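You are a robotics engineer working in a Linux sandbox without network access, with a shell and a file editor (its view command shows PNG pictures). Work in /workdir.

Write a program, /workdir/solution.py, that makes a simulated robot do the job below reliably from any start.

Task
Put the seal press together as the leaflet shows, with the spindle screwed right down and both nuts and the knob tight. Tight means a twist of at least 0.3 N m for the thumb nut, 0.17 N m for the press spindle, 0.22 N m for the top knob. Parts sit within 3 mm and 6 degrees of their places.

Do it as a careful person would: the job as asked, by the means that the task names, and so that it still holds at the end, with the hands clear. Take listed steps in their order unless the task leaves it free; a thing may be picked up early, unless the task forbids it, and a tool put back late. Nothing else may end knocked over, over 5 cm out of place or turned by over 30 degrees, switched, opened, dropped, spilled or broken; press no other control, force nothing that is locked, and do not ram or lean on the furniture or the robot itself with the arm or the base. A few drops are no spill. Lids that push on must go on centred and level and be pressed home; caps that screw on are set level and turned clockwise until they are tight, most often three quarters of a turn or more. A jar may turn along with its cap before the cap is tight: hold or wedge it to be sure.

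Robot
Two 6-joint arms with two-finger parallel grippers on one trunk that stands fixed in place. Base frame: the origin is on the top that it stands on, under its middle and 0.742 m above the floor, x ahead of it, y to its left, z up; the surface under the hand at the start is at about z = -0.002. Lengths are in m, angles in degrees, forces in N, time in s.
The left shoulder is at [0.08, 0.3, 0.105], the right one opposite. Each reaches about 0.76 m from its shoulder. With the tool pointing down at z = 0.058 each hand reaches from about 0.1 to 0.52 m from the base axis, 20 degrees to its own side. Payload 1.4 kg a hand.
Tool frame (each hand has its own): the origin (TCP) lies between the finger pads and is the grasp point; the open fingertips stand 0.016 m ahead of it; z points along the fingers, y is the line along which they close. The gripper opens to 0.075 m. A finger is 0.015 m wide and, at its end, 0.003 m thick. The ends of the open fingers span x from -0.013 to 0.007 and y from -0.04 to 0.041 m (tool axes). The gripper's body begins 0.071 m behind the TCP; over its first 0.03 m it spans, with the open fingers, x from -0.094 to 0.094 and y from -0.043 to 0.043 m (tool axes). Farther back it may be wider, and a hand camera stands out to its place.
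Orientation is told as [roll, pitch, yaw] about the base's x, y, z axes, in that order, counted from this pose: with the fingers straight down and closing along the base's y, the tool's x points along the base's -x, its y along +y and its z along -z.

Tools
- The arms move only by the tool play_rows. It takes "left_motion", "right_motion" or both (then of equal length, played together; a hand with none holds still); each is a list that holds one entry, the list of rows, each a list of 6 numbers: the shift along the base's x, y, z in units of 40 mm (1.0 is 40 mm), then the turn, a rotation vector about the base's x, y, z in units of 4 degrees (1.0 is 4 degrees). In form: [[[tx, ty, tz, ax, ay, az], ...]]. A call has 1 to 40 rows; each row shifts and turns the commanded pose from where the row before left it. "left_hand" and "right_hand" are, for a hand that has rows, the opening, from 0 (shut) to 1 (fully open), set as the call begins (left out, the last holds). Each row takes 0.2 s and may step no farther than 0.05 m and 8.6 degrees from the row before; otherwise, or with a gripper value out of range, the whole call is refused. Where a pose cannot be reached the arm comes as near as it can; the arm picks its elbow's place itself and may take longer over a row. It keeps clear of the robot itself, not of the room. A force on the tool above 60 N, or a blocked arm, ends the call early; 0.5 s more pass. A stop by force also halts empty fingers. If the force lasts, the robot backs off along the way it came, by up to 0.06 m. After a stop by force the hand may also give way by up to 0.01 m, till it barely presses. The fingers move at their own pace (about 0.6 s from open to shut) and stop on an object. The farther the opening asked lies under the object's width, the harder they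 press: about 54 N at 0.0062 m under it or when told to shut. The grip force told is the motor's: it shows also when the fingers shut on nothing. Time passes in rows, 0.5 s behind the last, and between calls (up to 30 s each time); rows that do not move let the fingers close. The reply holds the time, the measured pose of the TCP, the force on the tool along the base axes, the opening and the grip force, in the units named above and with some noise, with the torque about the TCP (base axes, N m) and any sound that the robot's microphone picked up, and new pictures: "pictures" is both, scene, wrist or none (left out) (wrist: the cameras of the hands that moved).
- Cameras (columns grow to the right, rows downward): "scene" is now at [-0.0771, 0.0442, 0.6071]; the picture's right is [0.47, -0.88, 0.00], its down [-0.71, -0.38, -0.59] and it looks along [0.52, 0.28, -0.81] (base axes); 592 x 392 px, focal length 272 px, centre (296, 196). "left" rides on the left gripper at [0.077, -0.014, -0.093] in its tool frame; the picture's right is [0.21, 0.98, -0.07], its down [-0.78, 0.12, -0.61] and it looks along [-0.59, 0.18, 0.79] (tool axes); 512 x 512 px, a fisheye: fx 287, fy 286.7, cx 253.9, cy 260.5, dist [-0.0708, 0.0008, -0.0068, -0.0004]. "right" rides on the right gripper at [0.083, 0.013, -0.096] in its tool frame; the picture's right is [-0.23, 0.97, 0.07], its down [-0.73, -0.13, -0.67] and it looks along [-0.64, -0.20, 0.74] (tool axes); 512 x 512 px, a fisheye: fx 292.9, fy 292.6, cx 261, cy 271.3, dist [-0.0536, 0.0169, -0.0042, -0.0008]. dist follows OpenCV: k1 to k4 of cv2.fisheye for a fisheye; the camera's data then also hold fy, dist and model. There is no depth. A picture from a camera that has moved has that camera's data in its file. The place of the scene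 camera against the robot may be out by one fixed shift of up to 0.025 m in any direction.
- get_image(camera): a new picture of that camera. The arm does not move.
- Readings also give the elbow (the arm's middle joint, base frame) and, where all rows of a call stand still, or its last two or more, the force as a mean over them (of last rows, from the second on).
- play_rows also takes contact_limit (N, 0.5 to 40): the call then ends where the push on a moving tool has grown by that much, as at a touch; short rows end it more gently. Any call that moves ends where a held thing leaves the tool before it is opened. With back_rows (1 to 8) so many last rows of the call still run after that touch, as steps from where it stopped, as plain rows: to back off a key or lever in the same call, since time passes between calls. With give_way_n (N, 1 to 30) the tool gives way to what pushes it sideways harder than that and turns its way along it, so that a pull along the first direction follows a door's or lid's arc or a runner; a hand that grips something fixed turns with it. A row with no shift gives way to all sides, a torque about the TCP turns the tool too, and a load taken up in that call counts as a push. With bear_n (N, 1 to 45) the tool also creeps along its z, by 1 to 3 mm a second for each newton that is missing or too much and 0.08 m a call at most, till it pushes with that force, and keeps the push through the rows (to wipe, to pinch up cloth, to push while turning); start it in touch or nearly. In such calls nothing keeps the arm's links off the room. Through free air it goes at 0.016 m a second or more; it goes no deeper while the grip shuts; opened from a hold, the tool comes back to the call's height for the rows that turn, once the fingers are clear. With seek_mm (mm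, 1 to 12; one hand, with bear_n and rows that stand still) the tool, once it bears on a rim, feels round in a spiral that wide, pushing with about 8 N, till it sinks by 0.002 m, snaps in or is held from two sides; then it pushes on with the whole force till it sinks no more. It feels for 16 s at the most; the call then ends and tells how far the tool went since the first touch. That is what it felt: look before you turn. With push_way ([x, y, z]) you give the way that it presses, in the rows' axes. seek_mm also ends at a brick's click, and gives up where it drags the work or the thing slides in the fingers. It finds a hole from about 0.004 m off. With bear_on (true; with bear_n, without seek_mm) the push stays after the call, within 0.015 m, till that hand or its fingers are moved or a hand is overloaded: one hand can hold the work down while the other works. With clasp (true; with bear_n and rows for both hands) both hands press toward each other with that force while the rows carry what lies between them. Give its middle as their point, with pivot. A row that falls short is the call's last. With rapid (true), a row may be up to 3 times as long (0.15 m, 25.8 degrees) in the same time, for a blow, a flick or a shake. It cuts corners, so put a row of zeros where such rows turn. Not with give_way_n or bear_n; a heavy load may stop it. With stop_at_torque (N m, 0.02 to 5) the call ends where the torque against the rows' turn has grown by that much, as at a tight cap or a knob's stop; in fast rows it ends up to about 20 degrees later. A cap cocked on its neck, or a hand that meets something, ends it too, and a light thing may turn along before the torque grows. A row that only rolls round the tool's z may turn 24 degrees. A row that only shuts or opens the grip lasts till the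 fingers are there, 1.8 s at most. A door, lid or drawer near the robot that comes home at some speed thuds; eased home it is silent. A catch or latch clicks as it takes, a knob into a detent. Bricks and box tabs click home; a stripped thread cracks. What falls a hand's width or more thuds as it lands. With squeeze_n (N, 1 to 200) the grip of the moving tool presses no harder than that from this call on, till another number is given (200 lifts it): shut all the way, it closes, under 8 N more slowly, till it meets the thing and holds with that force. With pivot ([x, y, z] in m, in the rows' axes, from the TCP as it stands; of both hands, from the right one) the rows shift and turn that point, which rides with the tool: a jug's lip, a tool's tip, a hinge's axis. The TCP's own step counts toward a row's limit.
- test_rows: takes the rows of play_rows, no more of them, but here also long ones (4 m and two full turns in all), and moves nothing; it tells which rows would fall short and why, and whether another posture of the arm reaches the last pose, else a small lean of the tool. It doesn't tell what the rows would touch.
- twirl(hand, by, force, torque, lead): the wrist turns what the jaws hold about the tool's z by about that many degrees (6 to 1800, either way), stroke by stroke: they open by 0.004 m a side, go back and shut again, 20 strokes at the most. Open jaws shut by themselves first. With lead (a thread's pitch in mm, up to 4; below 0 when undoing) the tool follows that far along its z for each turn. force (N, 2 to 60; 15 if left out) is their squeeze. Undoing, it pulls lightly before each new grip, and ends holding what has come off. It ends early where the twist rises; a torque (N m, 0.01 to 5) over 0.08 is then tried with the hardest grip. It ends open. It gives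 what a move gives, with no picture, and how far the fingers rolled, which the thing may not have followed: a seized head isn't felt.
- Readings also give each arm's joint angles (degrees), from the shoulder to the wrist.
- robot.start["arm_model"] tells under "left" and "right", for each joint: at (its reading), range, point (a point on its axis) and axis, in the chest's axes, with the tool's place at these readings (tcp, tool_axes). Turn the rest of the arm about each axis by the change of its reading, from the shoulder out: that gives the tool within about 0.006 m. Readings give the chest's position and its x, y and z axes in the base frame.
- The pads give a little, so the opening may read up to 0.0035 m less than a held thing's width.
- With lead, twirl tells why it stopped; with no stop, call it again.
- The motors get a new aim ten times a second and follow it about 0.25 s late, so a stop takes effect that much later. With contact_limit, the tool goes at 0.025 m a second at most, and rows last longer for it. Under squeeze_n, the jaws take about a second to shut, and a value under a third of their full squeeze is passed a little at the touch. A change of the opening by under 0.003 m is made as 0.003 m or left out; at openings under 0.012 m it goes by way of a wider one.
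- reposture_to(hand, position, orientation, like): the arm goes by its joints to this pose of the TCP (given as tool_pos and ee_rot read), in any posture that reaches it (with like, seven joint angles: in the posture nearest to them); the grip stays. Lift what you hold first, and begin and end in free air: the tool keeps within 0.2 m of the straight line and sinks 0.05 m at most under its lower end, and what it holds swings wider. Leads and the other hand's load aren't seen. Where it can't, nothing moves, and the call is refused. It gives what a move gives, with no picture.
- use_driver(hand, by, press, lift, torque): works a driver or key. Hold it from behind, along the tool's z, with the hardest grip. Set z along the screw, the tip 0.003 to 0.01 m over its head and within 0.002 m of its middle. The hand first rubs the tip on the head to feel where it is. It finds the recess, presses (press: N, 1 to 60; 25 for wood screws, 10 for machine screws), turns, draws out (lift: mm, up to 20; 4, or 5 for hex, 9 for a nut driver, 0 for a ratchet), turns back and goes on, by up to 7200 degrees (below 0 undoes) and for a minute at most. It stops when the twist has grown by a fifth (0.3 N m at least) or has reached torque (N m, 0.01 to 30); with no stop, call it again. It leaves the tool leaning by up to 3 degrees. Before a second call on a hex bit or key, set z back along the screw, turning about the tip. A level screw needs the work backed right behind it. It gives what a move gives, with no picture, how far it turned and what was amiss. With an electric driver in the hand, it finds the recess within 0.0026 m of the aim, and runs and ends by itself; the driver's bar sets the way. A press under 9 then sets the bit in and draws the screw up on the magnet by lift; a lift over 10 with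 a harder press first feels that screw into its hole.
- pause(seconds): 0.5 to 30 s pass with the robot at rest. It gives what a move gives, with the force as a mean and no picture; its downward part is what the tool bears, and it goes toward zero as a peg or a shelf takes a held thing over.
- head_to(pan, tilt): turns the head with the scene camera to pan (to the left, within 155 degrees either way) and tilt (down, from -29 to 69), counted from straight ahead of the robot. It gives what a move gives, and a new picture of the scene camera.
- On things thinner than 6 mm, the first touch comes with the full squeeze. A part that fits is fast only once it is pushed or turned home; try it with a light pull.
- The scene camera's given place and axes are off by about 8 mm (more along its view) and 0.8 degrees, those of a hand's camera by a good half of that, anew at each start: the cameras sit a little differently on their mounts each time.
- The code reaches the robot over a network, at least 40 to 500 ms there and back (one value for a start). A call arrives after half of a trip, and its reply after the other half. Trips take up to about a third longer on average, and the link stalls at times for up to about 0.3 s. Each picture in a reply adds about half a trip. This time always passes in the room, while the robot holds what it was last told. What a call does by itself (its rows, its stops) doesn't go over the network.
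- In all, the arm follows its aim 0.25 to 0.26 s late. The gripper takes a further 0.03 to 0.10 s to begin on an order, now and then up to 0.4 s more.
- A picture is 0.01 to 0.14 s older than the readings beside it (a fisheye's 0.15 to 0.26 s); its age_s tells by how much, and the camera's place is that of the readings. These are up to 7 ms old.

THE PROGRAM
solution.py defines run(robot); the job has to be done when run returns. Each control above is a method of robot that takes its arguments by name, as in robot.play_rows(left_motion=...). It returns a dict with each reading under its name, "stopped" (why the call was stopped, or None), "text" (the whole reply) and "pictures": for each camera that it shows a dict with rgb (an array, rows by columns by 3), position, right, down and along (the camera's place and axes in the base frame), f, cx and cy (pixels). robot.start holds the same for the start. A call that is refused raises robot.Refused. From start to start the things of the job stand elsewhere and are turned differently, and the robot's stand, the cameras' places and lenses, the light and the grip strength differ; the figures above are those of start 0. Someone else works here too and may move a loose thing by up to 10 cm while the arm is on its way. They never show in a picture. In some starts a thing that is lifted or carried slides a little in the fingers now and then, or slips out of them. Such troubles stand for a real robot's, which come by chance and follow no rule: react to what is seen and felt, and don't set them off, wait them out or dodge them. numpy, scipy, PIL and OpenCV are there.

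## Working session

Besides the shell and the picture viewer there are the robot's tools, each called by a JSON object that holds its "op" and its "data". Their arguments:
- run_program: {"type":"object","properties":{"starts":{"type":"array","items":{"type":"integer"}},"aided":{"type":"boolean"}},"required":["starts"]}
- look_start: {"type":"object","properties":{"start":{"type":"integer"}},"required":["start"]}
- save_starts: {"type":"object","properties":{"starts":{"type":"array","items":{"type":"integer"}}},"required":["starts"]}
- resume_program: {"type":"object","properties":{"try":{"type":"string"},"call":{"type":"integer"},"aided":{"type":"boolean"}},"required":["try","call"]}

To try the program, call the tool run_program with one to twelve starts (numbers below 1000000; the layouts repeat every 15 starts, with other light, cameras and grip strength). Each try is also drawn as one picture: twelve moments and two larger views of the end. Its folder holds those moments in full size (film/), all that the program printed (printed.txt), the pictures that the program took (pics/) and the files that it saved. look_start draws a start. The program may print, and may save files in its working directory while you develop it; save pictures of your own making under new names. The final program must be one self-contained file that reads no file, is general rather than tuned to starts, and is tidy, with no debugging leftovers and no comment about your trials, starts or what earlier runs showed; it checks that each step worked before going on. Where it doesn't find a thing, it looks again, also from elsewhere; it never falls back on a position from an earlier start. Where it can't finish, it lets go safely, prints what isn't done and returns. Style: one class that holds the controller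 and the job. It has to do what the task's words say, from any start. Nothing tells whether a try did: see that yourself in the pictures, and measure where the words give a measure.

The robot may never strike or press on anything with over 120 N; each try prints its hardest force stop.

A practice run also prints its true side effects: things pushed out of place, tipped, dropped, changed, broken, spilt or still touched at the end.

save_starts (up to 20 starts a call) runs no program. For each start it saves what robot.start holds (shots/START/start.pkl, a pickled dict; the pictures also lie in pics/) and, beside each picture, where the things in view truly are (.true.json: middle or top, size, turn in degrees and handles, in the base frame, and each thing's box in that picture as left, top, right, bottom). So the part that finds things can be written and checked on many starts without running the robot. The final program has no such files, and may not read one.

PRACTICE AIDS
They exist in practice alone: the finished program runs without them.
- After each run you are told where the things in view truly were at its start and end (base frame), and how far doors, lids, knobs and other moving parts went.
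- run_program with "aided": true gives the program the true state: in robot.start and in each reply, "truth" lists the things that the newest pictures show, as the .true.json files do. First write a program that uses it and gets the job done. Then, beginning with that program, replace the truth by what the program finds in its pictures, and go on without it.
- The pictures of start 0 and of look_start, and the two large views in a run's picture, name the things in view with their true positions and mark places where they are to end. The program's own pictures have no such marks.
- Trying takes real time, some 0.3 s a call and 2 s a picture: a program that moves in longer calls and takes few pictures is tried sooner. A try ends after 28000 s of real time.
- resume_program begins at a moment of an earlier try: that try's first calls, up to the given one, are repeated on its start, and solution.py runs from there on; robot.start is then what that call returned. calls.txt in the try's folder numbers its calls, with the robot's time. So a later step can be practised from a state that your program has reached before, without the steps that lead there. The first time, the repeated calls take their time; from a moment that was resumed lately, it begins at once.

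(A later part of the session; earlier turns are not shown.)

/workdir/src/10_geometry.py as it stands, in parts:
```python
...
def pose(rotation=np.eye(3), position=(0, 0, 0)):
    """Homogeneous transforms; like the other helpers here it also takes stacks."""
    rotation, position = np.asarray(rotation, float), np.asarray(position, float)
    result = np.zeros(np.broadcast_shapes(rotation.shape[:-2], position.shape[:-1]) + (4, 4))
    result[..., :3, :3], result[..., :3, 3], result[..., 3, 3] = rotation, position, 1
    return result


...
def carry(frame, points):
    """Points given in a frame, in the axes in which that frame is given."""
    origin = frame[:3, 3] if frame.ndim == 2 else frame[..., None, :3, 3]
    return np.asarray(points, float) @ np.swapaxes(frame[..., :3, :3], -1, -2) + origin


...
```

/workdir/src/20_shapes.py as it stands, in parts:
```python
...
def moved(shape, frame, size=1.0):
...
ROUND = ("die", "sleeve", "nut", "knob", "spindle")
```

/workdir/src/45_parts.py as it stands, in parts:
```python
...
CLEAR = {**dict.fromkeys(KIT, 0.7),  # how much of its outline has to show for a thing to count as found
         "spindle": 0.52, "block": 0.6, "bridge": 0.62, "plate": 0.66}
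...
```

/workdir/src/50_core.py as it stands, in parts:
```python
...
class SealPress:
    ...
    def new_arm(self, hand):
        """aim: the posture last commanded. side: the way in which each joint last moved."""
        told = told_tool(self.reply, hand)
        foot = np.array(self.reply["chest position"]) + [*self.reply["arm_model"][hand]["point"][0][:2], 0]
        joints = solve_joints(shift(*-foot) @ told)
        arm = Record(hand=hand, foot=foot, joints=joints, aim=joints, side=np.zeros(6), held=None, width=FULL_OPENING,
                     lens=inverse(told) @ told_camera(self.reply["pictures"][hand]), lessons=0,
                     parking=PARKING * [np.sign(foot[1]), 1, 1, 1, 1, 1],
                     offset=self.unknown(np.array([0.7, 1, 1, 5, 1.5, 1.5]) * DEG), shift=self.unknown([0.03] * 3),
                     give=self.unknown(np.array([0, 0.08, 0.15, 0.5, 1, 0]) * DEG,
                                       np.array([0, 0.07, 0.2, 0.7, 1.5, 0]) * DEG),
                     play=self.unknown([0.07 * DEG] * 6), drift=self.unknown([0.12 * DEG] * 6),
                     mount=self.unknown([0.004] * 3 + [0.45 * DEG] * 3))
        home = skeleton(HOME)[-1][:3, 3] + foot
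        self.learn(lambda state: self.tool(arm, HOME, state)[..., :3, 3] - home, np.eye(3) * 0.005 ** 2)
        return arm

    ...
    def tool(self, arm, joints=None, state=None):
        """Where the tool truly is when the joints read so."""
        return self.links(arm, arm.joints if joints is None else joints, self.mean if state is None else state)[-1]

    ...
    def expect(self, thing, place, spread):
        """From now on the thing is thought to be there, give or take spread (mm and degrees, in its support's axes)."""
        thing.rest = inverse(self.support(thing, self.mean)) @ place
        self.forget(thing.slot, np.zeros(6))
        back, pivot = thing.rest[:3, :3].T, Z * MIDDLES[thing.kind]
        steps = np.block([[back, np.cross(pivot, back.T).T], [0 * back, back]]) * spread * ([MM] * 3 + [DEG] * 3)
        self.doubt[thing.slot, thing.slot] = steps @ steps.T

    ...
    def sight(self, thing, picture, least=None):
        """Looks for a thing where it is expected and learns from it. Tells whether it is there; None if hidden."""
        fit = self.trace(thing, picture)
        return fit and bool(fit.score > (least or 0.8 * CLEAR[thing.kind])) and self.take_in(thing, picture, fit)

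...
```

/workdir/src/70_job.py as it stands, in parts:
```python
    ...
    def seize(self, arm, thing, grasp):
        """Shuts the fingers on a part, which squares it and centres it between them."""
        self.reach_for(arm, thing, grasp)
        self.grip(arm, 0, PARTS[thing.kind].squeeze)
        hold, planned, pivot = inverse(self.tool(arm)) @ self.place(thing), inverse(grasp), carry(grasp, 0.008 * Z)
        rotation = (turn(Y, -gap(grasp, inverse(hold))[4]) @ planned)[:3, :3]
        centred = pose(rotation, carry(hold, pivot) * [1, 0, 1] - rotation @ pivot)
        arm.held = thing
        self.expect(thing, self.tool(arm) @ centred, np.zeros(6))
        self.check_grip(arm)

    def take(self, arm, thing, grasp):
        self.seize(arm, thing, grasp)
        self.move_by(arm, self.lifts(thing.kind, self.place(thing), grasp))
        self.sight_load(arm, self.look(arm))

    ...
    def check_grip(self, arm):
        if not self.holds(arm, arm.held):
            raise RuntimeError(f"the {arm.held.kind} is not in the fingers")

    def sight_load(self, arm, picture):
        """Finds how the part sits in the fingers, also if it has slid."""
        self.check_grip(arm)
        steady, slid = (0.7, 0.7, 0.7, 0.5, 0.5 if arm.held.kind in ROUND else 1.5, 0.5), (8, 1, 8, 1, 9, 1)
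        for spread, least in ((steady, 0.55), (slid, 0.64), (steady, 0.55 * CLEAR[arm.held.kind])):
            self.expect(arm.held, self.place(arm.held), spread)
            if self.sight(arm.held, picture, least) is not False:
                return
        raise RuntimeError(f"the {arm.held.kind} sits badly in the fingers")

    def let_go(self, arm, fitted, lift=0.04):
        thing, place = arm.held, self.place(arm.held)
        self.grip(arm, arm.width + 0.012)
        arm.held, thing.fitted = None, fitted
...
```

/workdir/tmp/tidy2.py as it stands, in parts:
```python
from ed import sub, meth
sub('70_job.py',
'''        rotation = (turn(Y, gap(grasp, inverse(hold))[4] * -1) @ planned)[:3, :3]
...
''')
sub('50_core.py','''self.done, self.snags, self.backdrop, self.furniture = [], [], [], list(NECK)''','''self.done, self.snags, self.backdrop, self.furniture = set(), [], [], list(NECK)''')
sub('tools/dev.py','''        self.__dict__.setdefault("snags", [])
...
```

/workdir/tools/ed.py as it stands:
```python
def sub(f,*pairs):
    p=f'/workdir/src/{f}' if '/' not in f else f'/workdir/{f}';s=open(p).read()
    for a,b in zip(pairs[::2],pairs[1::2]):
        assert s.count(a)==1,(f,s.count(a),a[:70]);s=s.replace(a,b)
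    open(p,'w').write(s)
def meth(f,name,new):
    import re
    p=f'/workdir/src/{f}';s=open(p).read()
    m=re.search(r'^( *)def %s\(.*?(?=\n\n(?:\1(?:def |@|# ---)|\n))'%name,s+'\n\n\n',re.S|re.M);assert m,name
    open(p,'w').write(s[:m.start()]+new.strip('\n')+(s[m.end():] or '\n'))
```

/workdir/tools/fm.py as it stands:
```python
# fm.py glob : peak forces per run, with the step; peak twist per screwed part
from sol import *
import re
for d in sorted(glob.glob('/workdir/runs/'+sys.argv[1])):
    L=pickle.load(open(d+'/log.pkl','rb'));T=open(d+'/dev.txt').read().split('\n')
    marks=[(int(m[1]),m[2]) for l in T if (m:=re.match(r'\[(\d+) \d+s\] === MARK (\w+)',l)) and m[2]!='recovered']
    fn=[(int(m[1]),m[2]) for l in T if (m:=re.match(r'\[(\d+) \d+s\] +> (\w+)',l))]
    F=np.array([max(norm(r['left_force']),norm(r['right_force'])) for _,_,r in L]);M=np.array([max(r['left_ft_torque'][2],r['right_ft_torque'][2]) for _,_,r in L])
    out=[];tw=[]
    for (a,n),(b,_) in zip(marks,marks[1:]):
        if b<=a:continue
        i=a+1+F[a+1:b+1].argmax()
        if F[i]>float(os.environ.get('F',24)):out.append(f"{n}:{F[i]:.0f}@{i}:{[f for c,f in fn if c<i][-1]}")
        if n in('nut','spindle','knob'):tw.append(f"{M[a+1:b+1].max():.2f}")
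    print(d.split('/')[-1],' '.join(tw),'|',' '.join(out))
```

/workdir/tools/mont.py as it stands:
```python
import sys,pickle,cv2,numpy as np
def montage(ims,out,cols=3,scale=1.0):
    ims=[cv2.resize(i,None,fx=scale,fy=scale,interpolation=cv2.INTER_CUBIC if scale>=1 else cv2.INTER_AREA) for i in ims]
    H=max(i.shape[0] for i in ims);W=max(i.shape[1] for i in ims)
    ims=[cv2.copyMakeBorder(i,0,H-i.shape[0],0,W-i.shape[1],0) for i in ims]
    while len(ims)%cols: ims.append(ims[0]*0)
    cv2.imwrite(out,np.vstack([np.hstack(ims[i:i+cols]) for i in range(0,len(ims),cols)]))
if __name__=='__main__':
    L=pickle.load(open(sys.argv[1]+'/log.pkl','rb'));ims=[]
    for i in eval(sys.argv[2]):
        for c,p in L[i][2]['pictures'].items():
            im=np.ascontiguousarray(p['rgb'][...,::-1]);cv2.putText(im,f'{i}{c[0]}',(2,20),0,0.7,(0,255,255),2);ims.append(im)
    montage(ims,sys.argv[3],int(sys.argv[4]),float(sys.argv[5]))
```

```bash
cd /workdir/tools && cat > r.sh <<'EOF'
#!/bin/bash
# r.sh run from to exclude width
awk -v a=$2 -v b=$3 '{n=substr($1,2)+0; if (n>=a && n<=b) print}' ../runs/$1/dev.txt | grep -Ev "${4:-zzzz}" | tr -s ' ' | cut -c1-${5:-190}
EOF
chmod +x r.sh; ./r.sh 042_start97 415 441 "see (cand|die|plate|sleeve|knob|fly|spindle|block)" 170; python3 show.py 042_start97 "[434,436,440,455]" 1 - 4 1 2>&1 | tail -3; sed -n 1,40p show.py
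```

```text
[417 636s] < push_home None w 36.6 F [2.1 1.7 6.6] M [0.03 0.07 -0.04] tcp [340. -142.3 104.9] part [0.8 0.6 84.] tilt [-0.3 0.2] yaw -179.8 [0.338 -0.14 0.095] yaw 138.0
[417 636s] > let_go right True 0.0300
[419 639s] < let_go None w 48.6 F [-4.6 -2.1 -1.3] M [0.01 0.01 -0.02] tcp [341. -140.9 136.6]
[419 639s] < set_on None w 48.6 F [-4.6 -2.1 -1.3] M [0.01 0.01 -0.02] tcp [341. -140.9 136.6] [0.338 -0.14 0.095] yaw 138.0 tilt 0
[419 639s] > height_on_seat bridge 0
[421 643s] see base OK sc 0.93 sh 1.00 len 776 d 0.24 chi 1 [0.6 0.3 0.1 -0.1 -0.1 0.1]
[421 643s] see bridge OK sc 0.88 sh 0.97 len 878 d 0.17 chi 0 [-0.1 -0.6 0.3 -0. 0.2 0.1] err [3.2 -3.3 1.1] true [0.338 -0.14 0.095] yaw 138.0 tilt 0
[421 643s] < height_on_seat 0.0002 w 74.4 F [4.2 1.8 2.0] M [-0.04 0.08 -0.07] tcp [341. -143.1 144.2] [0.338 -0.14 0.095] yaw 138.0 tilt 0
[421 643s] === MARK nut cpu 126 wall 882
[421 643s] k 1.0188 table [-0.32] base [341.6 -143.02 -1.02] 136.81
[421 643s] right off [-0.14 -0.22 -0.63 -2.4 -1.96 2.47] shift [-10.44 1.12 0.47] give [0.03 0.09 0.17 1.15] play [-0.02 -0.02 -0.02 -0.02 -0.01 -0.03] mount [2.84 -0.34 
[421 643s] > height_on_seat nut -62
[421 643s] < height_on_seat None w 74.4 F [4.2 1.8 2.0] M [-0.04 0.08 -0.07] tcp [341. -143.1 144.2] [0.295 -0.194 0.006] yaw -138.0 tilt 0
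[421 643s] > make_ready nut -62
[421 643s] > locate nut
[423 647s] see base OK sc 0.97 sh 1.00 len 714 d 0.27 chi 2 [-0.3 1.1 -0.4 0.2 0. 0.1]
[423 647s] see bridge OK sc 0.81 sh 0.88 len 649 d 0.21 chi 0 [-0.1 -0.2 0.2 -0.1 -0.1 0.1] err [3.1 -3.3 1.2] true [0.338 -0.14 0.095] yaw 138.0 tilt 0
[423 647s] FOUND nut True face 0 sc 0.99 col 0.66 len 113 chi 0 [297. -196. 11.] err [1.7 -2.4 1.7] true [0.295 -0.194 0.006] yaw -138.0 tilt 0
[423 647s] < locate None w 74.4 F [1.7 1.7 -0.7] M [-0.04 -0.05 -0.04] tcp [300.6 -194.4 139.5] [0.295 -0.194 0.006] yaw -138.0 tilt 0
[423 647s] < make_ready [-3.2 -3.6 19.5] w 74.4 F [1.7 1.7 -0.7] M [-0.04 -0.05 -0.04] tcp [300.6 -194.4 139.5] [0.295 -0.194 0.006] yaw -138.0 tilt 0
[423 647s] > take right nut [-3.2 -3.6 19.5]
[423 647s] > seize right nut [-3.2 -3.6 19.5]
[426 656s] see nut OK sc 0.94 sh 1.00 len 160 d 0.16 chi 2 [-0.1 -0.6 -2. -0.2 -0. 0.1] err [1.6 -3.1 0.9] true [0.295 -0.194 0.006] yaw -138.0 tilt 0
[428 658s] see nut OK sc 0.94 sh 1.00 len 163 d 0.15 chi 0 [0.5 0.6 -0.6 -0.3 0.1 0.2] err [1.9 -2.8 0.7] true [0.295 -0.194 0.006] yaw -138.0 tilt 0
[432 663s] < seize None w 26.4 F [1.4 -2.0 4.1] M [0.02 0.06 0.08] tcp [293.5 -201. 17.8] part [-4.4 68.5 -0.4] tilt [0.1 -0.] yaw -136.3 [0.296 -0.194 0.006] yaw -138.0 
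[434 666s] see nut held no sc 0.55 sh 0.61 len 106 d 0.14 chi -1 [-1.3 0.2 0.8 1.1 -0.5 -0.] err [1.5 -3.2 0.8] true [0.287 -0.204 0.038] yaw -138.0 tilt 1
[434 666s] see nut held OK sc 0.82 sh 0.57 len 106 d 0.13 chi 2 [-4.3 -4.9 2.9 1.3 -3.9 -0.1] err [-2.5 -7.8 3.4] true [0.287 -0.204 0.038] yaw -138.0 tilt 1
[434 666s] < take None w 26.4 F [-0.6 1.1 -2.0] M [-0.01 -0.02 -0.05] tcp [284.8 -211.2 49.9] part [-5.4 86.9 33.7] tilt [0.9 4.5] yaw -136.0 [0.287 -0.204 0.038] yaw -13
[434 666s] > bring nut -62 [-3.2 -3.6 19.5]
[436 670s] see nut held no sc 0.41 sh 0.56 len 106 d 0.13 chi -1 [-0.4 0.4 -0.2 0.1 -0.3 0.] err [0.9 -10.2 3.4] true [0.385 -0.176 0.127] yaw -108.0 tilt 5
[436 670s] see nut held no sc 0.40 sh 0.61 len 109 d 0.14 chi -1 [5.5 5.4 -3.8 -1.9 1.3 0.] err [0.9 -10.2 3.4] true [0.385 -0.176 0.127] yaw -108.0 tilt 5
[436 670s] see nut held OK sc 0.41 sh 0.56 len 106 d 0.13 chi 1 [-0.4 0.4 -0.2 0.1 -0.3 0.] err [0.6 -10.2 3.2] true [0.385 -0.176 0.127] yaw -108.0 tilt 5
[436 670s] see base OK sc 0.92 sh 1.00 len 853 d 0.24 chi 7 [0. 0.4 -1.1 0.2 -0.1 0.4]
[436 670s] see bridge OK sc 0.79 sh 1.00 len 712 d 0.18 chi 1 [0. 0.2 -0.2 -0.2 -0.1 0.2] err [3.3 -3.3 1.] true [0.338 -0.14 0.095] yaw 138.0 tilt 0
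[436 670s] < bring [-63.2 0. 104.] w 26.4 F [-3.6 0.3 -2.8] M [-0.02 -0.02 -0.01] tcp [386.5 -185.2 139.7] part [-60.8 1.6 121.6] tilt [-0.2 -0.9] yaw -105.5 [0.385 -0.17
[436 670s] > set_on nut [-63.2 0. 104.]
[436 670s] > start_thread right [-63.2 0. 104.] 0.1111
[436 670s] > hover right [-63.2 0. 115.1] 0.0007 2
[438 673s] see nut held OK sc 0.71 sh 0.60 len 113 d 0.14 chi 9 [1.5 0.2 -2. -0.7 1.6 0.] err [1.6 -11.3 1.] true [0.385 -0.176 0.119] yaw -106.0 tilt 4
[438 673s] see base OK sc 0.91 sh 1.00 len 860 d 0.23 chi 6 [-0.2 0.2 -1.1 0.1 -0.3 0.2]
[438 673s] see bridge OK sc 0.88 sh 0.99 len 646 d 0.18 chi 1 [0.2 -0.2 0.2 -0. -0.1 0.1] err [3.4 -3.3 1.] true [0.338 -0.14 0.095] yaw 138.0 tilt 0
[440 676s] see nut held OK sc 0.75 sh 0.61 len 113 d 0.14 chi 3 [1.3 0.9 -0.6 -0.4 1.4 -0.] err [2.3 -11. 1.6] true [0.387 -0.175 0.12] yaw -107.0 tilt 4
[440 676s] see base OK sc 0.91 sh 1.00 len 869 d 0.23 chi 4 [-0.1 -0. -0.8 0.1 -0.2 0.2]
[440 676s] see bridge OK sc 0.83 sh 1.00 len 671 d 0.18 chi 0 [0. -0.2 0.2 -0.1 -0.1 0.] err [3.4 -3.3 1.1] true [0.338 -0.14 0.095] yaw 138.0 tilt 0
[441 678s] < hover None w 26.4 F [-0.3 0.1 0.8] M [-0.11 0.05 -0.04] tcp [386.6 -184.5 133.] part [-61.2 0.2 113.5] tilt [0. 0.] yaw -105.3 [0.385 -0.175 0.121] yaw -107.
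# show.py run "[ids]" [zoom=1] [crop x,y,w,h or -] [cols] [overlay=1]
import sys,pickle,cv2,numpy as np,glob
from mont import montage
def load(run):
    L=pickle.load(open(glob.glob(f'/workdir/runs/{run}*/log.pkl')[0] if not glob.glob(f'/workdir/runs/{run}/log.pkl') else f'/workdir/runs/{run}/log.pkl','rb'))
    return L
def rgb(p):
    if 'rgb' not in p:p['rgb']=cv2.imdecode(p['png'],1) if 'png' in p else cv2.imread(p['file'])[...,::-1].copy()
    return p['rgb']
def draw(r,c,z=1,box=None,overlay=True):
    p=r['pictures'][c];im=np.ascontiguousarray(rgb(p)[...,::-1]);x,y,w,h=box or (0,0,im.shape[1],im.shape[0])
    im=cv2.resize(im[y:y+h,x:x+w],None,fx=z,fy=z,interpolation=cv2.INTER_CUBIC);im=(255*(im/255.)**0.75).astype(np.uint8)
    for f in r.get('fits',[]) if overlay else []:
        if f['camera']!=c:continue
        for uv,s in zip(f['pixels'],f['support']):
            u,v=((uv-[x,y]+.5)*z-.5).round().astype(int);cv2.circle(im,(int(u),int(v)),int(z>1.5),(0,255,0) if s>.5 and f['ok'] else (0,255,255) if s>.5 else (255,0,255),-1)
    return im
if __name__=='__main__':
    a=sys.argv+[None]*6;L=load(a[1]);ims=[]
    for i in eval(a[2]):
        for c in L[i][2]['pictures']:
            im=draw(L[i][2],c,float(a[3] or 1),eval(a[4]) if a[4] and a[4]!='-' else None,a[6]!='0');cv2.putText(im,f'{i}{c[0]}',(2,20),0,0.7,(0,255,255),2);ims.append(im)
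    montage(ims,'/workdir/tmp/a.png',int(a[5] or 3))
```

```bash
cd /workdir/tools && python3 show.py 042_start97 "[434,436,440,455]" 3 "170,150,200,160" 2 1; cp ../tmp/a.png ../tmp/b.png; python3 show.py 042_start97 "[434,436,440,455]" 3 "170,150,200,160" 2 0
```

```text
(no output)
```

View /workdir/tmp/b.png

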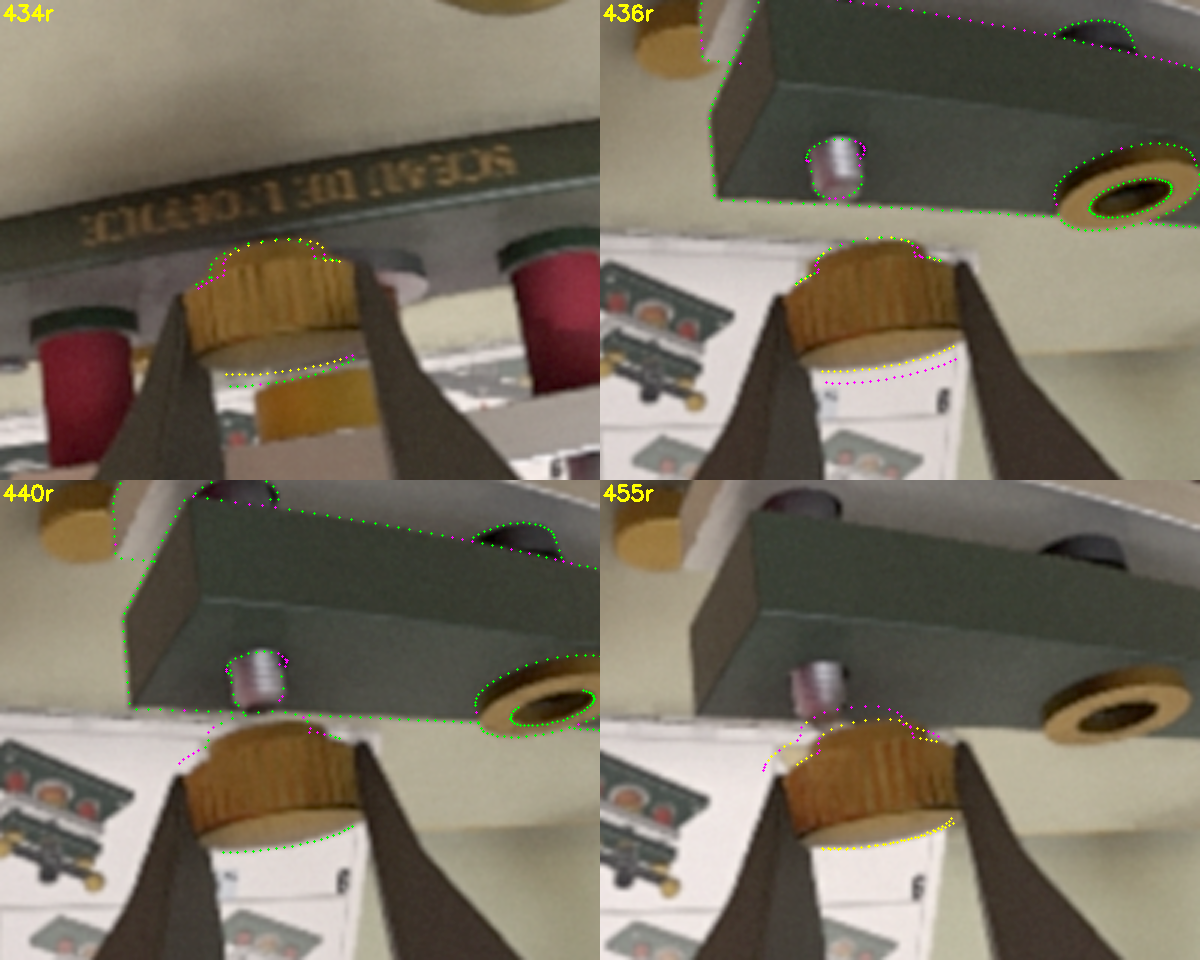

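```bash
cd /workdir/tools && python3 - <<'EOF'
from ed import sub, meth
meth('70_job.py','sight_load','''
    def sight_load(self, arm, picture):
        """Finds how the part sits in the fingers, also if it has slid."""
        self.check_grip(arm)
        thing, last, first = arm.held, self.place(arm.held), self.tool(arm) @ arm.seized
        steady, slid = (0.7, 0.7, 0.7, 0.5, 0.5 if thing.kind in ROUND else 1.5, 0.5), (8, 1, 8, 1, 9, 1)
        for place, spread, least in ((last, steady, 0.55), (first, steady, 0.7), (last, slid, 0.64),
                                     (last, steady, 0.55 * CLEAR[thing.kind])):
            self.expect(thing, place, spread)
            if self.sight(thing, picture, least) is not False:
                return
        raise RuntimeError(f"the {thing.kind} sits badly in the fingers")
''')
sub('70_job.py','''        centred = pose(rotation, carry(hold, pivot) * [1, 0, 1] - rotation @ pivot)
        arm.held = thing
        self.expect(thing, self.tool(arm) @ centred, np.zeros(6))
''','''        arm.held, arm.seized = thing, pose(rotation, carry(hold, pivot) * [1, 0, 1] - rotation @ pivot)
        self.expect(thing, self.tool(arm) @ arm.seized, np.zeros(6))
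''')
sub('50_core.py','''        """aim: the posture last commanded. side: the way in which each joint last moved."""''',
'''        """aim: the posture last commanded. side: the way in which each joint last moved. seized: the pose of the
        held part in the tool's axes when the fingers shut."""''',
'''lessons=0,
''','''lessons=0, seized=None,
''')
EOF
cd .. && ./build.sh && grep -n '.\{121,\}' src/*.py; grep -n "def sight_load" -A 14 src/70_job.py
```

```text
132:    def sight_load(self, arm, picture):
133-        """Finds how the part sits in the fingers, also if it has slid."""
134-        self.check_grip(arm)
135-        thing, last, first = arm.held, self.place(arm.held), self.tool(arm) @ arm.seized
136-        steady, slid = (0.7, 0.7, 0.7, 0.5, 0.5 if thing.kind in ROUND else 1.5, 0.5), (8, 1, 8, 1, 9, 1)
137-        for place, spread, least in ((last, steady, 0.55), (first, steady, 0.7), (last, slid, 0.64),
138-                                     (last, steady, 0.55 * CLEAR[thing.kind])):
139-            self.expect(thing, place, spread)
140-            if self.sight(thing, picture, least) is not False:
141-                return
142-        raise RuntimeError(f"the {thing.kind} sits badly in the fingers")
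143-
144-    def let_go(self, arm, fitted, lift=0.04):
145-        thing, place = arm.held, self.place(arm.held)
146-        self.grip(arm, arm.width + 0.012)
```

{"op": "run_program", "data": {"starts": [102,103,104,105,106,107,108,110,111,112,113,114], "aided": true}}

```text
start 102: the program ran to its end; ended at 1622 s after 886 calls; force stops 0; side effects: none; picture: runs/043_start102/film.png
truly, at the start (base frame, m): counter die middle [0.521, -0.504, 0.005], turned 30.0 degrees; spring sleeve middle [0.174, 0.084, 0.013], turned -28.0 degrees; die plate middle [0.448, -0.115, 0.013], turned -54.0 degrees; press bridge middle [0.165, -0.096, 0.007], turned -152.0 degrees; fly arm middle [0.738, -0.32, 0.01], turned -104.0 degrees; thumb nut middle [0.258, -0.364, 0.004], turned 70.0 degrees; thumb nut middle [0.07, 0.048, 0.004], turned -2.0 degrees; press spindle middle [0.511, -0.405, 0.011], turned -73.0 degrees; top knob middle [0.256, 0.004, 0.01], turned 149.0 degrees; spindle block middle [0.535, -0.349, 0.014], turned -70.0 degrees; leaflet middle [0.587, -0.007, 0.133], turned -54.0 degrees
truly, at the end (base frame, m): counter die middle [0.354, -0.21, 0.021], turned 85.0 degrees; spring sleeve middle [0.316, -0.163, 0.035], turned 176.0 degrees; spring sleeve middle [0.393, -0.258, 0.035], turned -105.0 degrees; die plate middle [0.354, -0.21, 0.055], turned -51.0 degrees; press bridge middle [0.356, -0.21, 0.09], turned 129.0 degrees; fly arm middle [0.356, -0.211, 0.135], turned 174.0 degrees; thumb nut middle [0.394, -0.257, 0.105], turned -8.0 degrees; thumb nut middle [0.316, -0.163, 0.105], turned -82.0 degrees; press spindle middle [0.356, -0.21, 0.105], turned 84.0 degrees; top knob middle [0.356, -0.21, 0.145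], turned 168.0 degrees; spindle block middle [0.535, -0.349, 0.014], turned -70.0 degrees
The seal press is put together.

start 103: the program ran to its end; ended at 1443 s after 861 calls; force stops 0; side effects: none; picture: runs/043_start103/film.png
truly, at the start (base frame, m): counter die middle [0.11, 0.085, 0.006], turned -139.0 degrees; spring sleeve middle [0.07, -0.089, 0.014], turned 166.0 degrees; spring sleeve middle [0.486, -0.433, 0.014], turned 65.0 degrees; die plate middle [0.497, -0.27, 0.014], turned -88.0 degrees; press bridge middle [0.316, 0.217, 0.008], turned -145.0 degrees; fly arm middle [0.421, -0.078, 0.011], turned 57.0 degrees; thumb nut middle [0.262, -0.279, 0.005], turned -168.0 degrees; thumb nut middle [0.33, -0.388, 0.005], turned -103.0 degrees; press spindle middle [0.411, -0.215, 0.013], turned 3.0 degrees; top knob middle [0.204, -0.08, 0.011], turned -142.0 degrees; spindle block middle [0.348, -0.308, 0.015], turned 36.0 degrees; leaflet middle [0.654, -0.142, 0.133], turned -85.0 degrees
truly, at the end (base frame, m): counter die middle [0.298, -0.118, 0.022], turned 165.0 degrees; spring sleeve middle [0.303, -0.18, 0.036], turned 101.0 degrees; spring sleeve middle [0.291, -0.056, 0.036], turned 165.0 degrees; die plate middle [0.298, -0.118, 0.056], turned -85.0 degrees; press bridge middle [0.298, -0.118, 0.092], turned -85.0 degrees; fly arm middle [0.298, -0.118, 0.138], turned 86.0 degrees; thumb nut middle [0.303, -0.179, 0.107], turned -38.0 degrees; thumb nut middle [0.292, -0.056, 0.107], turned 80.0 degrees; press spindle middle [0.298, -0.118, 0.108], turned 87.0 degrees; top knob middle [0.298, -0.118, 0.148], turned 35.0 degrees; spindle block middle [0.348, -0.308, 0.015], turned 36.0 degrees
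The seal press is put together.

start 104: the program ran to its end; ended at 1484 s after 918 calls; force stops 0; side effects: none; picture: runs/043_start104/film.png
truly, at the start (base frame, m): counter die middle [0.171, 0.14, 0.003], turned -99.0 degrees; spring sleeve middle [0.386, -0.004, 0.011], turned 90.0 degrees; spring sleeve middle [0.069, -0.088, 0.011], turned -91.0 degrees; die plate middle [0.555, 0.245, 0.011], turned -116.0 degrees; press bridge middle [0.404, 0.475, 0.005], turned 44.0 degrees; fly arm middle [0.221, -0.136, 0.007], turned -145.0 degrees; thumb nut middle [0.475, 0.094, 0.002], turned -92.0 degrees; thumb nut middle [0.07, 0.127, 0.002], turned -120.0 degrees; press spindle middle [0.282, 0.035, 0.01], turned -58.0 degrees; top knob middle [0.412, 0.295, 0.008], turned -52.0 degrees; leaflet middle [0.543, -0.081, 0.134], turned -139.0 degrees; spindle block middle [0.185, 0.001, 0.011], turned -92.0 degrees
truly, at the end (base frame, m): counter die middle [0.312, 0.152, 0.019], turned -56.0 degrees; spring sleeve middle [0.265, 0.111, 0.033], turned 86.0 degrees; die plate middle [0.311, 0.151, 0.053], turned 42.0 degrees; press bridge middle [0.31, 0.151, 0.089], turned 41.0 degrees; fly arm middle [0.311, 0.151, 0.134], turned -53.0 degrees; thumb nut middle [0.264, 0.111, 0.104], turned 78.0 degrees; thumb nut middle [0.358, 0.193, 0.104], turned 140.0 degrees; press spindle middle [0.31, 0.151, 0.105], turned -141.0 degrees; top knob middle [0.31, 0.151, 0.145], turned 125.0 degrees; spindle block middle [0.185, 0.001, 0.011], turned -92.0 degrees
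The seal press is put together.

start 105: the program ran to its end; ended at 1586 s after 986 calls; force stops 0; side effects: none; picture: runs/043_start105/film.png
truly, at the start (base frame, m): counter die middle [0.233, 0.085, 0.006], turned -48.0 degrees; spring sleeve middle [0.654, 0.193, 0.014], turned -17.0 degrees; spring sleeve middle [0.098, -0.004, 0.014], turned 104.0 degrees; die plate middle [0.244, 0.224, 0.014], turned 58.0 degrees; press bridge middle [0.612, 0.515, 0.008], turned 173.0 degrees; fly arm middle [0.314, -0.038, 0.01], turned -122.0 degrees; thumb nut middle [0.473, 0.364, 0.005], turned 141.0 degrees; thumb nut middle [0.06, 0.137, 0.005], turned 29.0 degrees; press spindle middle [0.186, 0.02, 0.034], turned -139.0 degrees; top knob middle [0.415, 0.289, 0.011], turned 62.0 degrees; spindle block middle [0.186, 0.02, 0.014], turned -150.0 degrees; leaflet middle [0.685, 0.015, 0.139], turned -132.0 degrees
truly, at the end (base frame, m): counter die middle [0.37, 0.166, 0.021], turned -50.0 degrees; spring sleeve middle [0.33, 0.126, 0.034], turned 2.0 degrees; spring sleeve middle [0.412, 0.206, 0.034], turned 159.0 degrees; die plate middle [0.37, 0.165, 0.052], turned 45.0 degrees; press bridge middle [0.371, 0.166, 0.086], turned -136.0 degrees; fly arm middle [0.372, 0.166, 0.128], turned -33.0 degrees; thumb nut middle [0.33, 0.126, 0.1], turned 174.0 degrees; thumb nut middle [0.412, 0.206, 0.1], turned 138.0 degrees; press spindle middle [0.371, 0.166, 0.1], turned -123.0 degrees; top knob middle [0.371, 0.166, 0.138], turned -69.0 degrees; spindle block middle [0.186, 0.018, 0.014], turned -151.0 degrees
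Trouble: the sleeve does not go on.
Trouble: the nut is not where it was.
The seal press is put together.

start 106: the program ran to its end; ended at 1588 s after 1011 calls; force stops 0; side effects: none; picture: runs/043_start106/film.png
truly, at the start (base frame, m): counter die middle [0.079, 0.157, 0.009], turned 40.0 degrees; spring sleeve middle [0.565, -0.179, 0.017], turned 21.0 degrees; spring sleeve middle [0.189, -0.006, 0.017], turned 43.0 degrees; die plate middle [0.686, -0.294, 0.017], turned 41.0 degrees; press bridge middle [0.246, 0.065, 0.011], turned -41.0 degrees; fly arm middle [0.318, -0.29, 0.013], turned -78.0 degrees; thumb nut middle [0.469, -0.275, 0.008], turned -36.0 degrees; thumb nut middle [0.516, -0.345, 0.008], turned -39.0 degrees; press spindle middle [0.519, -0.103, 0.016], turned -153.0 degrees; top knob middle [0.198, -0.162, 0.014], turned -78.0 degrees; spindle block middle [0.556, -0.268, 0.018], turned -26.0 degrees; leaflet middle [0.59, 0.079, 0.141], turned -45.0 degrees
truly, at the end (base frame, m): counter die middle [0.386, -0.164, 0.026], turned -19.0 degrees; spring sleeve middle [0.434, -0.209, 0.041], turned 10.0 degrees; spring sleeve middle [0.338, -0.12, 0.041], turned 112.0 degrees; die plate middle [0.386, -0.165, 0.062], turned -43.0 degrees; press bridge middle [0.385, -0.164, 0.1], turned 136.0 degrees; fly arm middle [0.385, -0.164, 0.149], turned -6.0 degrees; thumb nut middle [0.434, -0.209, 0.116], turned -115.0 degrees; thumb nut middle [0.338, -0.119, 0.116], turned -35.0 degrees; press spindle middle [0.385, -0.164, 0.117], turned 84.0 degrees; top knob middle [0.385, -0.164, 0.16], turned -163.0 degrees; spindle block middle [0.556, -0.268, 0.018], turned -26.0 degrees
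The seal press is put together.

start 107: the program ran to its end; ended at 1315 s after 738 calls; force stops 0; side effects: none; picture: runs/043_start107/film.png
truly, at the start (base frame, m): counter die middle [0.285, -0.45, 0.0], turned -60.0 degrees; spring sleeve middle [0.129, 0.124, 0.008], turned 12.0 degrees; spring sleeve middle [0.202, -0.15, 0.008], turned 24.0 degrees; die plate middle [0.205, 0.199, 0.008], turned -66.0 degrees; press bridge middle [0.407, 0.152, 0.002], turned 68.0 degrees; fly arm middle [0.435, -0.304, 0.004], turned -74.0 degrees; thumb nut middle [0.182, -0.206, -0.001], turned -84.0 degrees; thumb nut middle [0.217, -0.393, -0.001], turned -99.0 degrees; press spindle middle [0.274, -0.291, 0.006], turned 162.0 degrees; top knob middle [0.329, -0.026, 0.005], turned 150.0 degrees; spindle block middle [0.322, -0.36, 0.008], turned -39.0 degrees; leaflet middle [0.59, -0.272, 0.126], turned -86.0 degrees
truly, at the end (base frame, m): counter die middle [0.28, -0.163, 0.016], turned -11.0 degrees; spring sleeve middle [0.28, -0.103, 0.029], turned -2.0 degrees; spring sleeve middle [0.281, -0.224, 0.029], turned -57.0 degrees; die plate middle [0.281, -0.163, 0.049], turned -89.0 degrees; press bridge middle [0.281, -0.163, 0.084], turned 90.0 degrees; fly arm middle [0.281, -0.162, 0.128], turned 23.0 degrees; thumb nut middle [0.281, -0.223, 0.098], turned 25.0 degrees; thumb nut middle [0.281, -0.102, 0.098], turned 175.0 degrees; press spindle middle [0.281, -0.163, 0.099], turned -66.0 degrees; top knob middle [0.281, -0.163, 0.138], turned 154.0 degrees; spindle block middle [0.322, -0.36, 0.008], turned -39.0 degrees; leaflet middle [0.59, -0.272, 0.126], turned -86.0 degrees
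The seal press is put together.

start 108: the program ran to its end; ended at 1276 s after 754 calls; force stops 0; side effects: none; picture: runs/043_start108/film.png
truly, at the start (base frame, m): counter die middle [0.211, -0.237, 0.007], turned -135.0 degrees; spring sleeve middle [0.346, -0.497, 0.015], turned 87.0 degrees; spring sleeve middle [0.163, 0.009, 0.015], turned -61.0 degrees; die plate middle [0.43, -0.106, 0.015], turned -154.0 degrees; press bridge middle [0.222, 0.254, 0.009], turned -57.0 degrees; fly arm middle [0.49, -0.261, 0.011], turned -96.0 degrees; thumb nut middle [0.314, 0.162, 0.006], turned -79.0 degrees; thumb nut middle [0.191, -0.397, 0.006], turned -86.0 degrees; press spindle middle [0.326, -0.385, 0.013], turned 143.0 degrees; top knob middle [0.086, 0.015, 0.012], turned 138.0 degrees; spindle block middle [0.37, -0.282, 0.015], turned -81.0 degrees; leaflet middle [0.622, -0.007, 0.122], turned -84.0 degrees
truly, at the end (base frame, m): counter die middle [0.31, -0.097, 0.023], turned -108.0 degrees; spring sleeve middle [0.315, -0.161, 0.038], turned 155.0 degrees; die plate middle [0.31, -0.097, 0.058], turned -84.0 degrees; press bridge middle [0.31, -0.097, 0.096], turned -84.0 degrees; fly arm middle [0.31, -0.096, 0.143], turned -113.0 degrees; thumb nut middle [0.316, -0.161, 0.111], turned 96.0 degrees; thumb nut middle [0.304, -0.033, 0.111], turned -178.0 degrees; press spindle middle [0.31, -0.097, 0.112], turned 157.0 degrees; top knob middle [0.31, -0.097, 0.153], turned -139.0 degrees; spindle block middle [0.37, -0.282, 0.015], turned -81.0 degrees
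The seal press is put together.

start 110: the program ran to its end; ended at 1581 s after 975 calls; force stops 0; side effects: none; picture: runs/043_start110/film.png
truly, at the start (base frame, m): counter die middle [0.387, -0.062, 0.003], turned 96.0 degrees; spring sleeve middle [0.611, -0.351, 0.011], turned 87.0 degrees; spring sleeve middle [0.348, 0.103, 0.011], turned 4.0 degrees; die plate middle [0.212, -0.172, 0.011], turned -55.0 degrees; press bridge middle [0.235, 0.207, 0.005], turned 44.0 degrees; fly arm middle [0.516, -0.134, 0.008], turned -43.0 degrees; thumb nut middle [0.408, -0.155, 0.002], turned -49.0 degrees; thumb nut middle [0.353, -0.292, 0.002], turned -6.0 degrees; press spindle middle [0.446, -0.263, 0.033], turned 62.0 degrees; top knob middle [0.239, 0.016, 0.008], turned 142.0 degrees; spindle block middle [0.446, -0.263, 0.012], turned -39.0 degrees; leaflet middle [0.54, 0.13, 0.121], turned -52.0 degrees
truly, at the end (base frame, m): counter die middle [0.311, -0.13, 0.019], turned 58.0 degrees; spring sleeve middle [0.273, -0.083, 0.033], turned 135.0 degrees; spring sleeve middle [0.348, -0.178, 0.033], turned 47.0 degrees; die plate middle [0.311, -0.131, 0.053], turned 128.0 degrees; press bridge middle [0.31, -0.131, 0.088], turned -51.0 degrees; fly arm middle [0.31, -0.131, 0.133], turned 36.0 degrees; thumb nut middle [0.349, -0.178, 0.103], turned -117.0 degrees; thumb nut middle [0.272, -0.083, 0.103], turned 50.0 degrees; press spindle middle [0.31, -0.131, 0.104], turned -55.0 degrees; top knob middle [0.31, -0.131, 0.144], turned 88.0 degrees; spindle block middle [0.448, -0.262, 0.012], turned -39.0 degrees
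Trouble: the die is not where it was.
The seal press is put together.

start 111: the program ran to its end; ended at 1217 s after 680 calls; force stops 0; side effects: none; picture: runs/043_start111/film.png
truly, at the start (base frame, m): counter die middle [0.391, 0.502, 0.002], turned -108.0 degrees; spring sleeve middle [0.128, 0.117, 0.009], turned 46.0 degrees; spring sleeve middle [0.246, -0.142, 0.009], turned 171.0 degrees; die plate middle [0.119, 0.528, 0.009], turned 140.0 degrees; press bridge middle [0.198, 0.405, 0.004], turned 167.0 degrees; fly arm middle [0.37, 0.152, 0.006], turned 125.0 degrees; thumb nut middle [0.132, -0.017, 0.001], turned -54.0 degrees; thumb nut middle [0.246, 0.011, 0.001], turned 98.0 degrees; press spindle middle [0.325, -0.035, 0.03], turned -30.0 degrees; top knob middle [0.396, 0.306, 0.006], turned 93.0 degrees; leaflet middle [0.599, 0.12, 0.135], turned -88.0 degrees; spindle block middle [0.325, -0.035, 0.01], turned -55.0 degrees
truly, at the end (base frame, m): counter die middle [0.263, 0.192, 0.017], turned -161.0 degrees; spring sleeve middle [0.262, 0.251, 0.03], turned -127.0 degrees; die plate middle [0.262, 0.191, 0.049], turned -91.0 degrees; press bridge middle [0.262, 0.193, 0.084], turned 90.0 degrees; fly arm middle [0.263, 0.193, 0.127], turned 15.0 degrees; thumb nut middle [0.263, 0.251, 0.098], turned 100.0 degrees; thumb nut middle [0.262, 0.133, 0.098], turned -52.0 degrees; press spindle middle [0.262, 0.193, 0.099], turned -74.0 degrees; top knob middle [0.262, 0.193, 0.137], turned -179.0 degrees; spindle block middle [0.328, -0.038, 0.01], turned -54.0 degrees
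The seal press is put together.

start 112: the program ran to its end; ended at 1601 s after 1016 calls; force stops 0; side effects: none; picture: runs/043_start112/film.png
truly, at the start (base frame, m): counter die middle [0.469, -0.339, 0.007], turned -168.0 degrees; spring sleeve middle [0.114, -0.125, 0.015], turned 160.0 degrees; spring sleeve middle [0.714, -0.287, 0.015], turned -159.0 degrees; die plate middle [0.148, 0.004, 0.015], turned -56.0 degrees; press bridge middle [0.224, 0.128, 0.009], turned -61.0 degrees; fly arm middle [0.27, -0.292, 0.011], turned -52.0 degrees; thumb nut middle [0.295, -0.194, 0.006], turned -138.0 degrees; thumb nut middle [0.449, -0.117, 0.006], turned 138.0 degrees; press spindle middle [0.536, -0.175, 0.014], turned -16.0 degrees; top knob middle [0.324, -0.031, 0.012], turned 123.0 degrees; spindle block middle [0.505, -0.255, 0.016], turned -47.0 degrees; leaflet middle [0.62, 0.058, 0.126], turned -46.0 degrees
truly, at the end (base frame, m): counter die middle [0.339, -0.14, 0.023], turned -164.0 degrees; spring sleeve middle [0.385, -0.182, 0.038], turned 117.0 degrees; spring sleeve middle [0.292, -0.097, 0.038], turned -88.0 degrees; die plate middle [0.339, -0.14, 0.058], turned 137.0 degrees; press bridge middle [0.339, -0.14, 0.095], turned 138.0 degrees; fly arm middle [0.339, -0.14, 0.141], turned 27.0 degrees; thumb nut middle [0.385, -0.183, 0.11], turned -109.0 degrees; thumb nut middle [0.292, -0.098, 0.11], turned -122.0 degrees; press spindle middle [0.339, -0.14, 0.111], turned -62.0 degrees; top knob middle [0.339, -0.14, 0.152], turned 77.0 degrees; spindle block middle [0.505, -0.255, 0.016], turned -47.0 degrees
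Trouble: the nut does not catch its thread.
The seal press is put together.

start 113: the program ran to its end; ended at 2989 s after 1417 calls; force stops 0; side effects: none; picture: runs/043_start113/film.png
truly, at the start (base frame, m): counter die middle [0.62, -0.306, -0.001], turned 92.0 degrees; spring sleeve middle [0.172, -0.124, 0.007], turned -172.0 degrees; spring sleeve middle [0.237, 0.183, 0.007], turned -78.0 degrees; die plate middle [0.255, 0.071, 0.007], turned 94.0 degrees; press bridge middle [0.412, -0.039, 0.001], turned 21.0 degrees; fly arm middle [0.64, -0.176, 0.003], turned 127.0 degrees; thumb nut middle [0.36, -0.267, -0.002], turned 170.0 degrees; thumb nut middle [0.333, -0.333, -0.002], turned 118.0 degrees; press spindle middle [0.487, -0.093, 0.027], turned 66.0 degrees; top knob middle [0.252, -0.24, 0.004], turned 144.0 degrees; spindle block middle [0.487, -0.093, 0.007], turned -25.0 degrees; leaflet middle [0.581, 0.097, 0.123], turned -42.0 degrees
truly, at the end (base frame, m): counter die middle [0.315, -0.121, 0.014], turned 127.0 degrees; spring sleeve middle [0.356, -0.161, 0.027], turned 110.0 degrees; spring sleeve middle [0.274, -0.08, 0.027], turned -93.0 degrees; die plate middle [0.315, -0.12, 0.045], turned -45.0 degrees; press bridge middle [0.316, -0.12, 0.079], turned -44.0 degrees; fly arm middle [0.316, -0.12, 0.121], turned 159.0 degrees; thumb nut middle [0.356, -0.161, 0.093], turned 149.0 degrees; thumb nut middle [0.274, -0.08, 0.093], turned 49.0 degrees; press spindle middle [0.316, -0.12, 0.093], turned 157.0 degrees; top knob middle [0.316, -0.12, 0.13], turned 81.0 degrees
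Trouble: the right arm stopped in row 12 (right hand): the held thing left the tool; the commanded pose is now the measured one.
Trouble: the nut is not where it was.
Trouble: the right arm stopped in row 9 (right hand): the held thing left the tool; the commanded pose is now the measured one.
Trouble: the right arm stopped in row 1 (right hand): the held thing left the tool; the commanded pose is now the measured one.
Trouble: the fly arm is not where it was.
Trouble: the fly arm is not where it was.
Trouble: the right arm met something.
Trouble: the right arm met something.
Trouble: the fly arm is not where it was.
Trouble: the fly arm is not where it was.
Trouble: the fly arm is not where it was.
Trouble: the fly arm is not in the fingers.
Trouble: the right arm stopped in row 4 (right hand): the held thing left the tool; the commanded pose is now the measured one.
The seal press is put together.

start 114: the program ran to its end; ended at 1456 s after 811 calls; force stops 0; side effects: none; picture: runs/043_start114/film.png
truly, at the start (base frame, m): counter die middle [0.137, 0.217, 0.001], turned -115.0 degrees; spring sleeve middle [0.322, 0.116, 0.009], turned -2.0 degrees; spring sleeve middle [0.178, -0.019, 0.009], turned 123.0 degrees; die plate middle [0.363, 0.521, 0.009], turned -5.0 degrees; press bridge middle [0.672, 0.302, 0.003], turned 101.0 degrees; fly arm middle [0.181, 0.356, 0.006], turned -49.0 degrees; thumb nut middle [0.297, 0.418, 0.0], turned 141.0 degrees; thumb nut middle [0.128, 0.07, 0.0], turned -145.0 degrees; press spindle middle [0.394, 0.113, 0.008], turned 157.0 degrees; top knob middle [0.439, 0.325, 0.006], turned 68.0 degrees; leaflet middle [0.537, 0.022, 0.115], turned -137.0 degrees; spindle block middle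 [0.209, 0.074, 0.01], turned -145.0 degrees
truly, at the end (base frame, m): counter die middle [0.332, 0.232, 0.017], turned -158.0 degrees; spring sleeve middle [0.286, 0.188, 0.032], turned -11.0 degrees; die plate middle [0.332, 0.231, 0.052], turned 44.0 degrees; press bridge middle [0.333, 0.231, 0.088], turned -137.0 degrees; fly arm middle [0.333, 0.231, 0.135], turned -33.0 degrees; thumb nut middle [0.286, 0.188, 0.104], turned 30.0 degrees; thumb nut middle [0.378, 0.274, 0.104], turned -116.0 degrees; press spindle middle [0.333, 0.231, 0.105], turned 59.0 degrees; top knob middle [0.333, 0.231, 0.145], turned 113.0 degrees; spindle block middle [0.209, 0.074, 0.01], turned -145.0 degrees
Trouble: the left arm stopped in row 4 (left hand): the held thing left the tool; the commanded pose is now the measured one.
The seal press is put together.
```

```bash
cd /workdir/tools && python3 fm.py '043_*' 2>&1 | cut -c1-260; for s in 105 112 113; do echo == $s; grep -h "TROUBLE\|MARK [a-qs-z]" ../runs/043_start$s/dev.txt | sed 's/ cpu.*//; s/; the commanded pose is now the measured one//' | cut -c1-170; done
```

```text
043_start102 0.85 0.71 1.01 0.74 | 
043_start103 0.84 0.86 0.78 0.73 | 
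043_start104 0.71 0.86 1.19 0.72 | 
043_start105 0.77 0.81 0.62 0.63 | 
043_start106 0.86 0.90 0.92 0.68 | 
043_start107 0.75 0.71 0.83 0.73 | 
043_start108 0.80 0.82 1.08 0.70 | 
043_start110 0.81 0.75 0.75 0.71 | 
043_start111 0.76 0.84 0.73 0.71 | 
043_start112 0.85 0.72 0.88 0.73 | 
043_start113 0.74 0.84 1.07 0.73 | flyarm:27@1134:turn_over
043_start114 0.80 0.85 0.99 0.67 | 
== 105
[13 33s] === MARK die
[67 101s] === MARK sleeve
[164 227s] === MARK sleeve
[342 451s] !!! TROUBLE the sleeve does not go on @ fit>set_on>pass_gate
[408 535s] === MARK plate
[478 623s] === MARK bridge
[559 718s] === MARK nut
[564 728s] !!! TROUBLE the nut is not where it was @ fit>take>seize>reach_for
[652 921s] === MARK nut
[744 1115s] === MARK spindle
[839 1316s] === MARK flyarm
[890 1390s] === MARK knob
[986 1586s] === MARK end
== 112
[13 33s] === MARK die
[44 78s] === MARK sleeve
[99 145s] === MARK sleeve
[244 310s] === MARK plate
[294 382s] === MARK bridge
[393 494s] === MARK nut
[496 638s] !!! TROUBLE the nut does not catch its thread @ fit>set_on>start_thread
[597 840s] === MARK nut
[678 1020s] === MARK spindle
[859 1330s] === MARK flyarm
[911 1400s] === MARK knob
[1016 1601s] === MARK end
== 113
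[13 35s] === MARK die
[47 91s] === MARK sleeve
[95 163s] === MARK sleeve
[170 271s] === MARK plate
[214 341s] === MARK bridge
[291 442s] === MARK nut
[376 652s] === MARK nut
[390 677s] !!! TROUBLE the right arm stopped in row 12 (right hand): the held thing left the tool @ fit>bring>travel>glide
[405 705s] !!! TROUBLE the nut is not where it was @ fit>prepare>make_ready>take>seize>reach_for
[479 833s] !!! TROUBLE the right arm stopped in row 9 (right hand): the held thing left the tool @ fit>bring>travel>glide
[705 1245s] === MARK spindle
[794 1445s] === MARK flyarm
[896 1582s] !!! TROUBLE the right arm stopped in row 1 (right hand): the held thing left the tool @ fit>bring>travel>glide
[989 1846s] !!! TROUBLE the fly arm is not where it was @ fit>prepare>make_ready>turn_over>reach_for
[1003 1933s] !!! TROUBLE the fly arm is not where it was @ fit>prepare>make_ready>turn_over>reach_for
[1106 2235s] !!! TROUBLE the right arm met something @ fit>prepare>make_ready>turn_over>move_by>glide
[1135 2301s] !!! TROUBLE the right arm met something @ fit>prepare>make_ready>turn_over>move_by>glide
[1187 2412s] !!! TROUBLE the fly arm is not where it was @ fit>prepare>make_ready>take>seize>reach_for
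[1196 2451s] !!! TROUBLE the fly arm is not where it was @ fit>prepare>make_ready>take>seize>reach_for
[1210 2494s] !!! TROUBLE the fly arm is not where it was @ fit>prepare>make_ready>take>seize>reach_for
[1254 2601s] !!! TROUBLE the fly arm is not in the fingers @ fit>prepare>make_ready>take>sight_load>check_grip
[1282 2690s] !!! TROUBLE the right arm stopped in row 4 (right hand): the held thing left the tool @ fit>take>move_by>glide
[1342 2820s] === MARK knob
[1417 2989s] === MARK end
```

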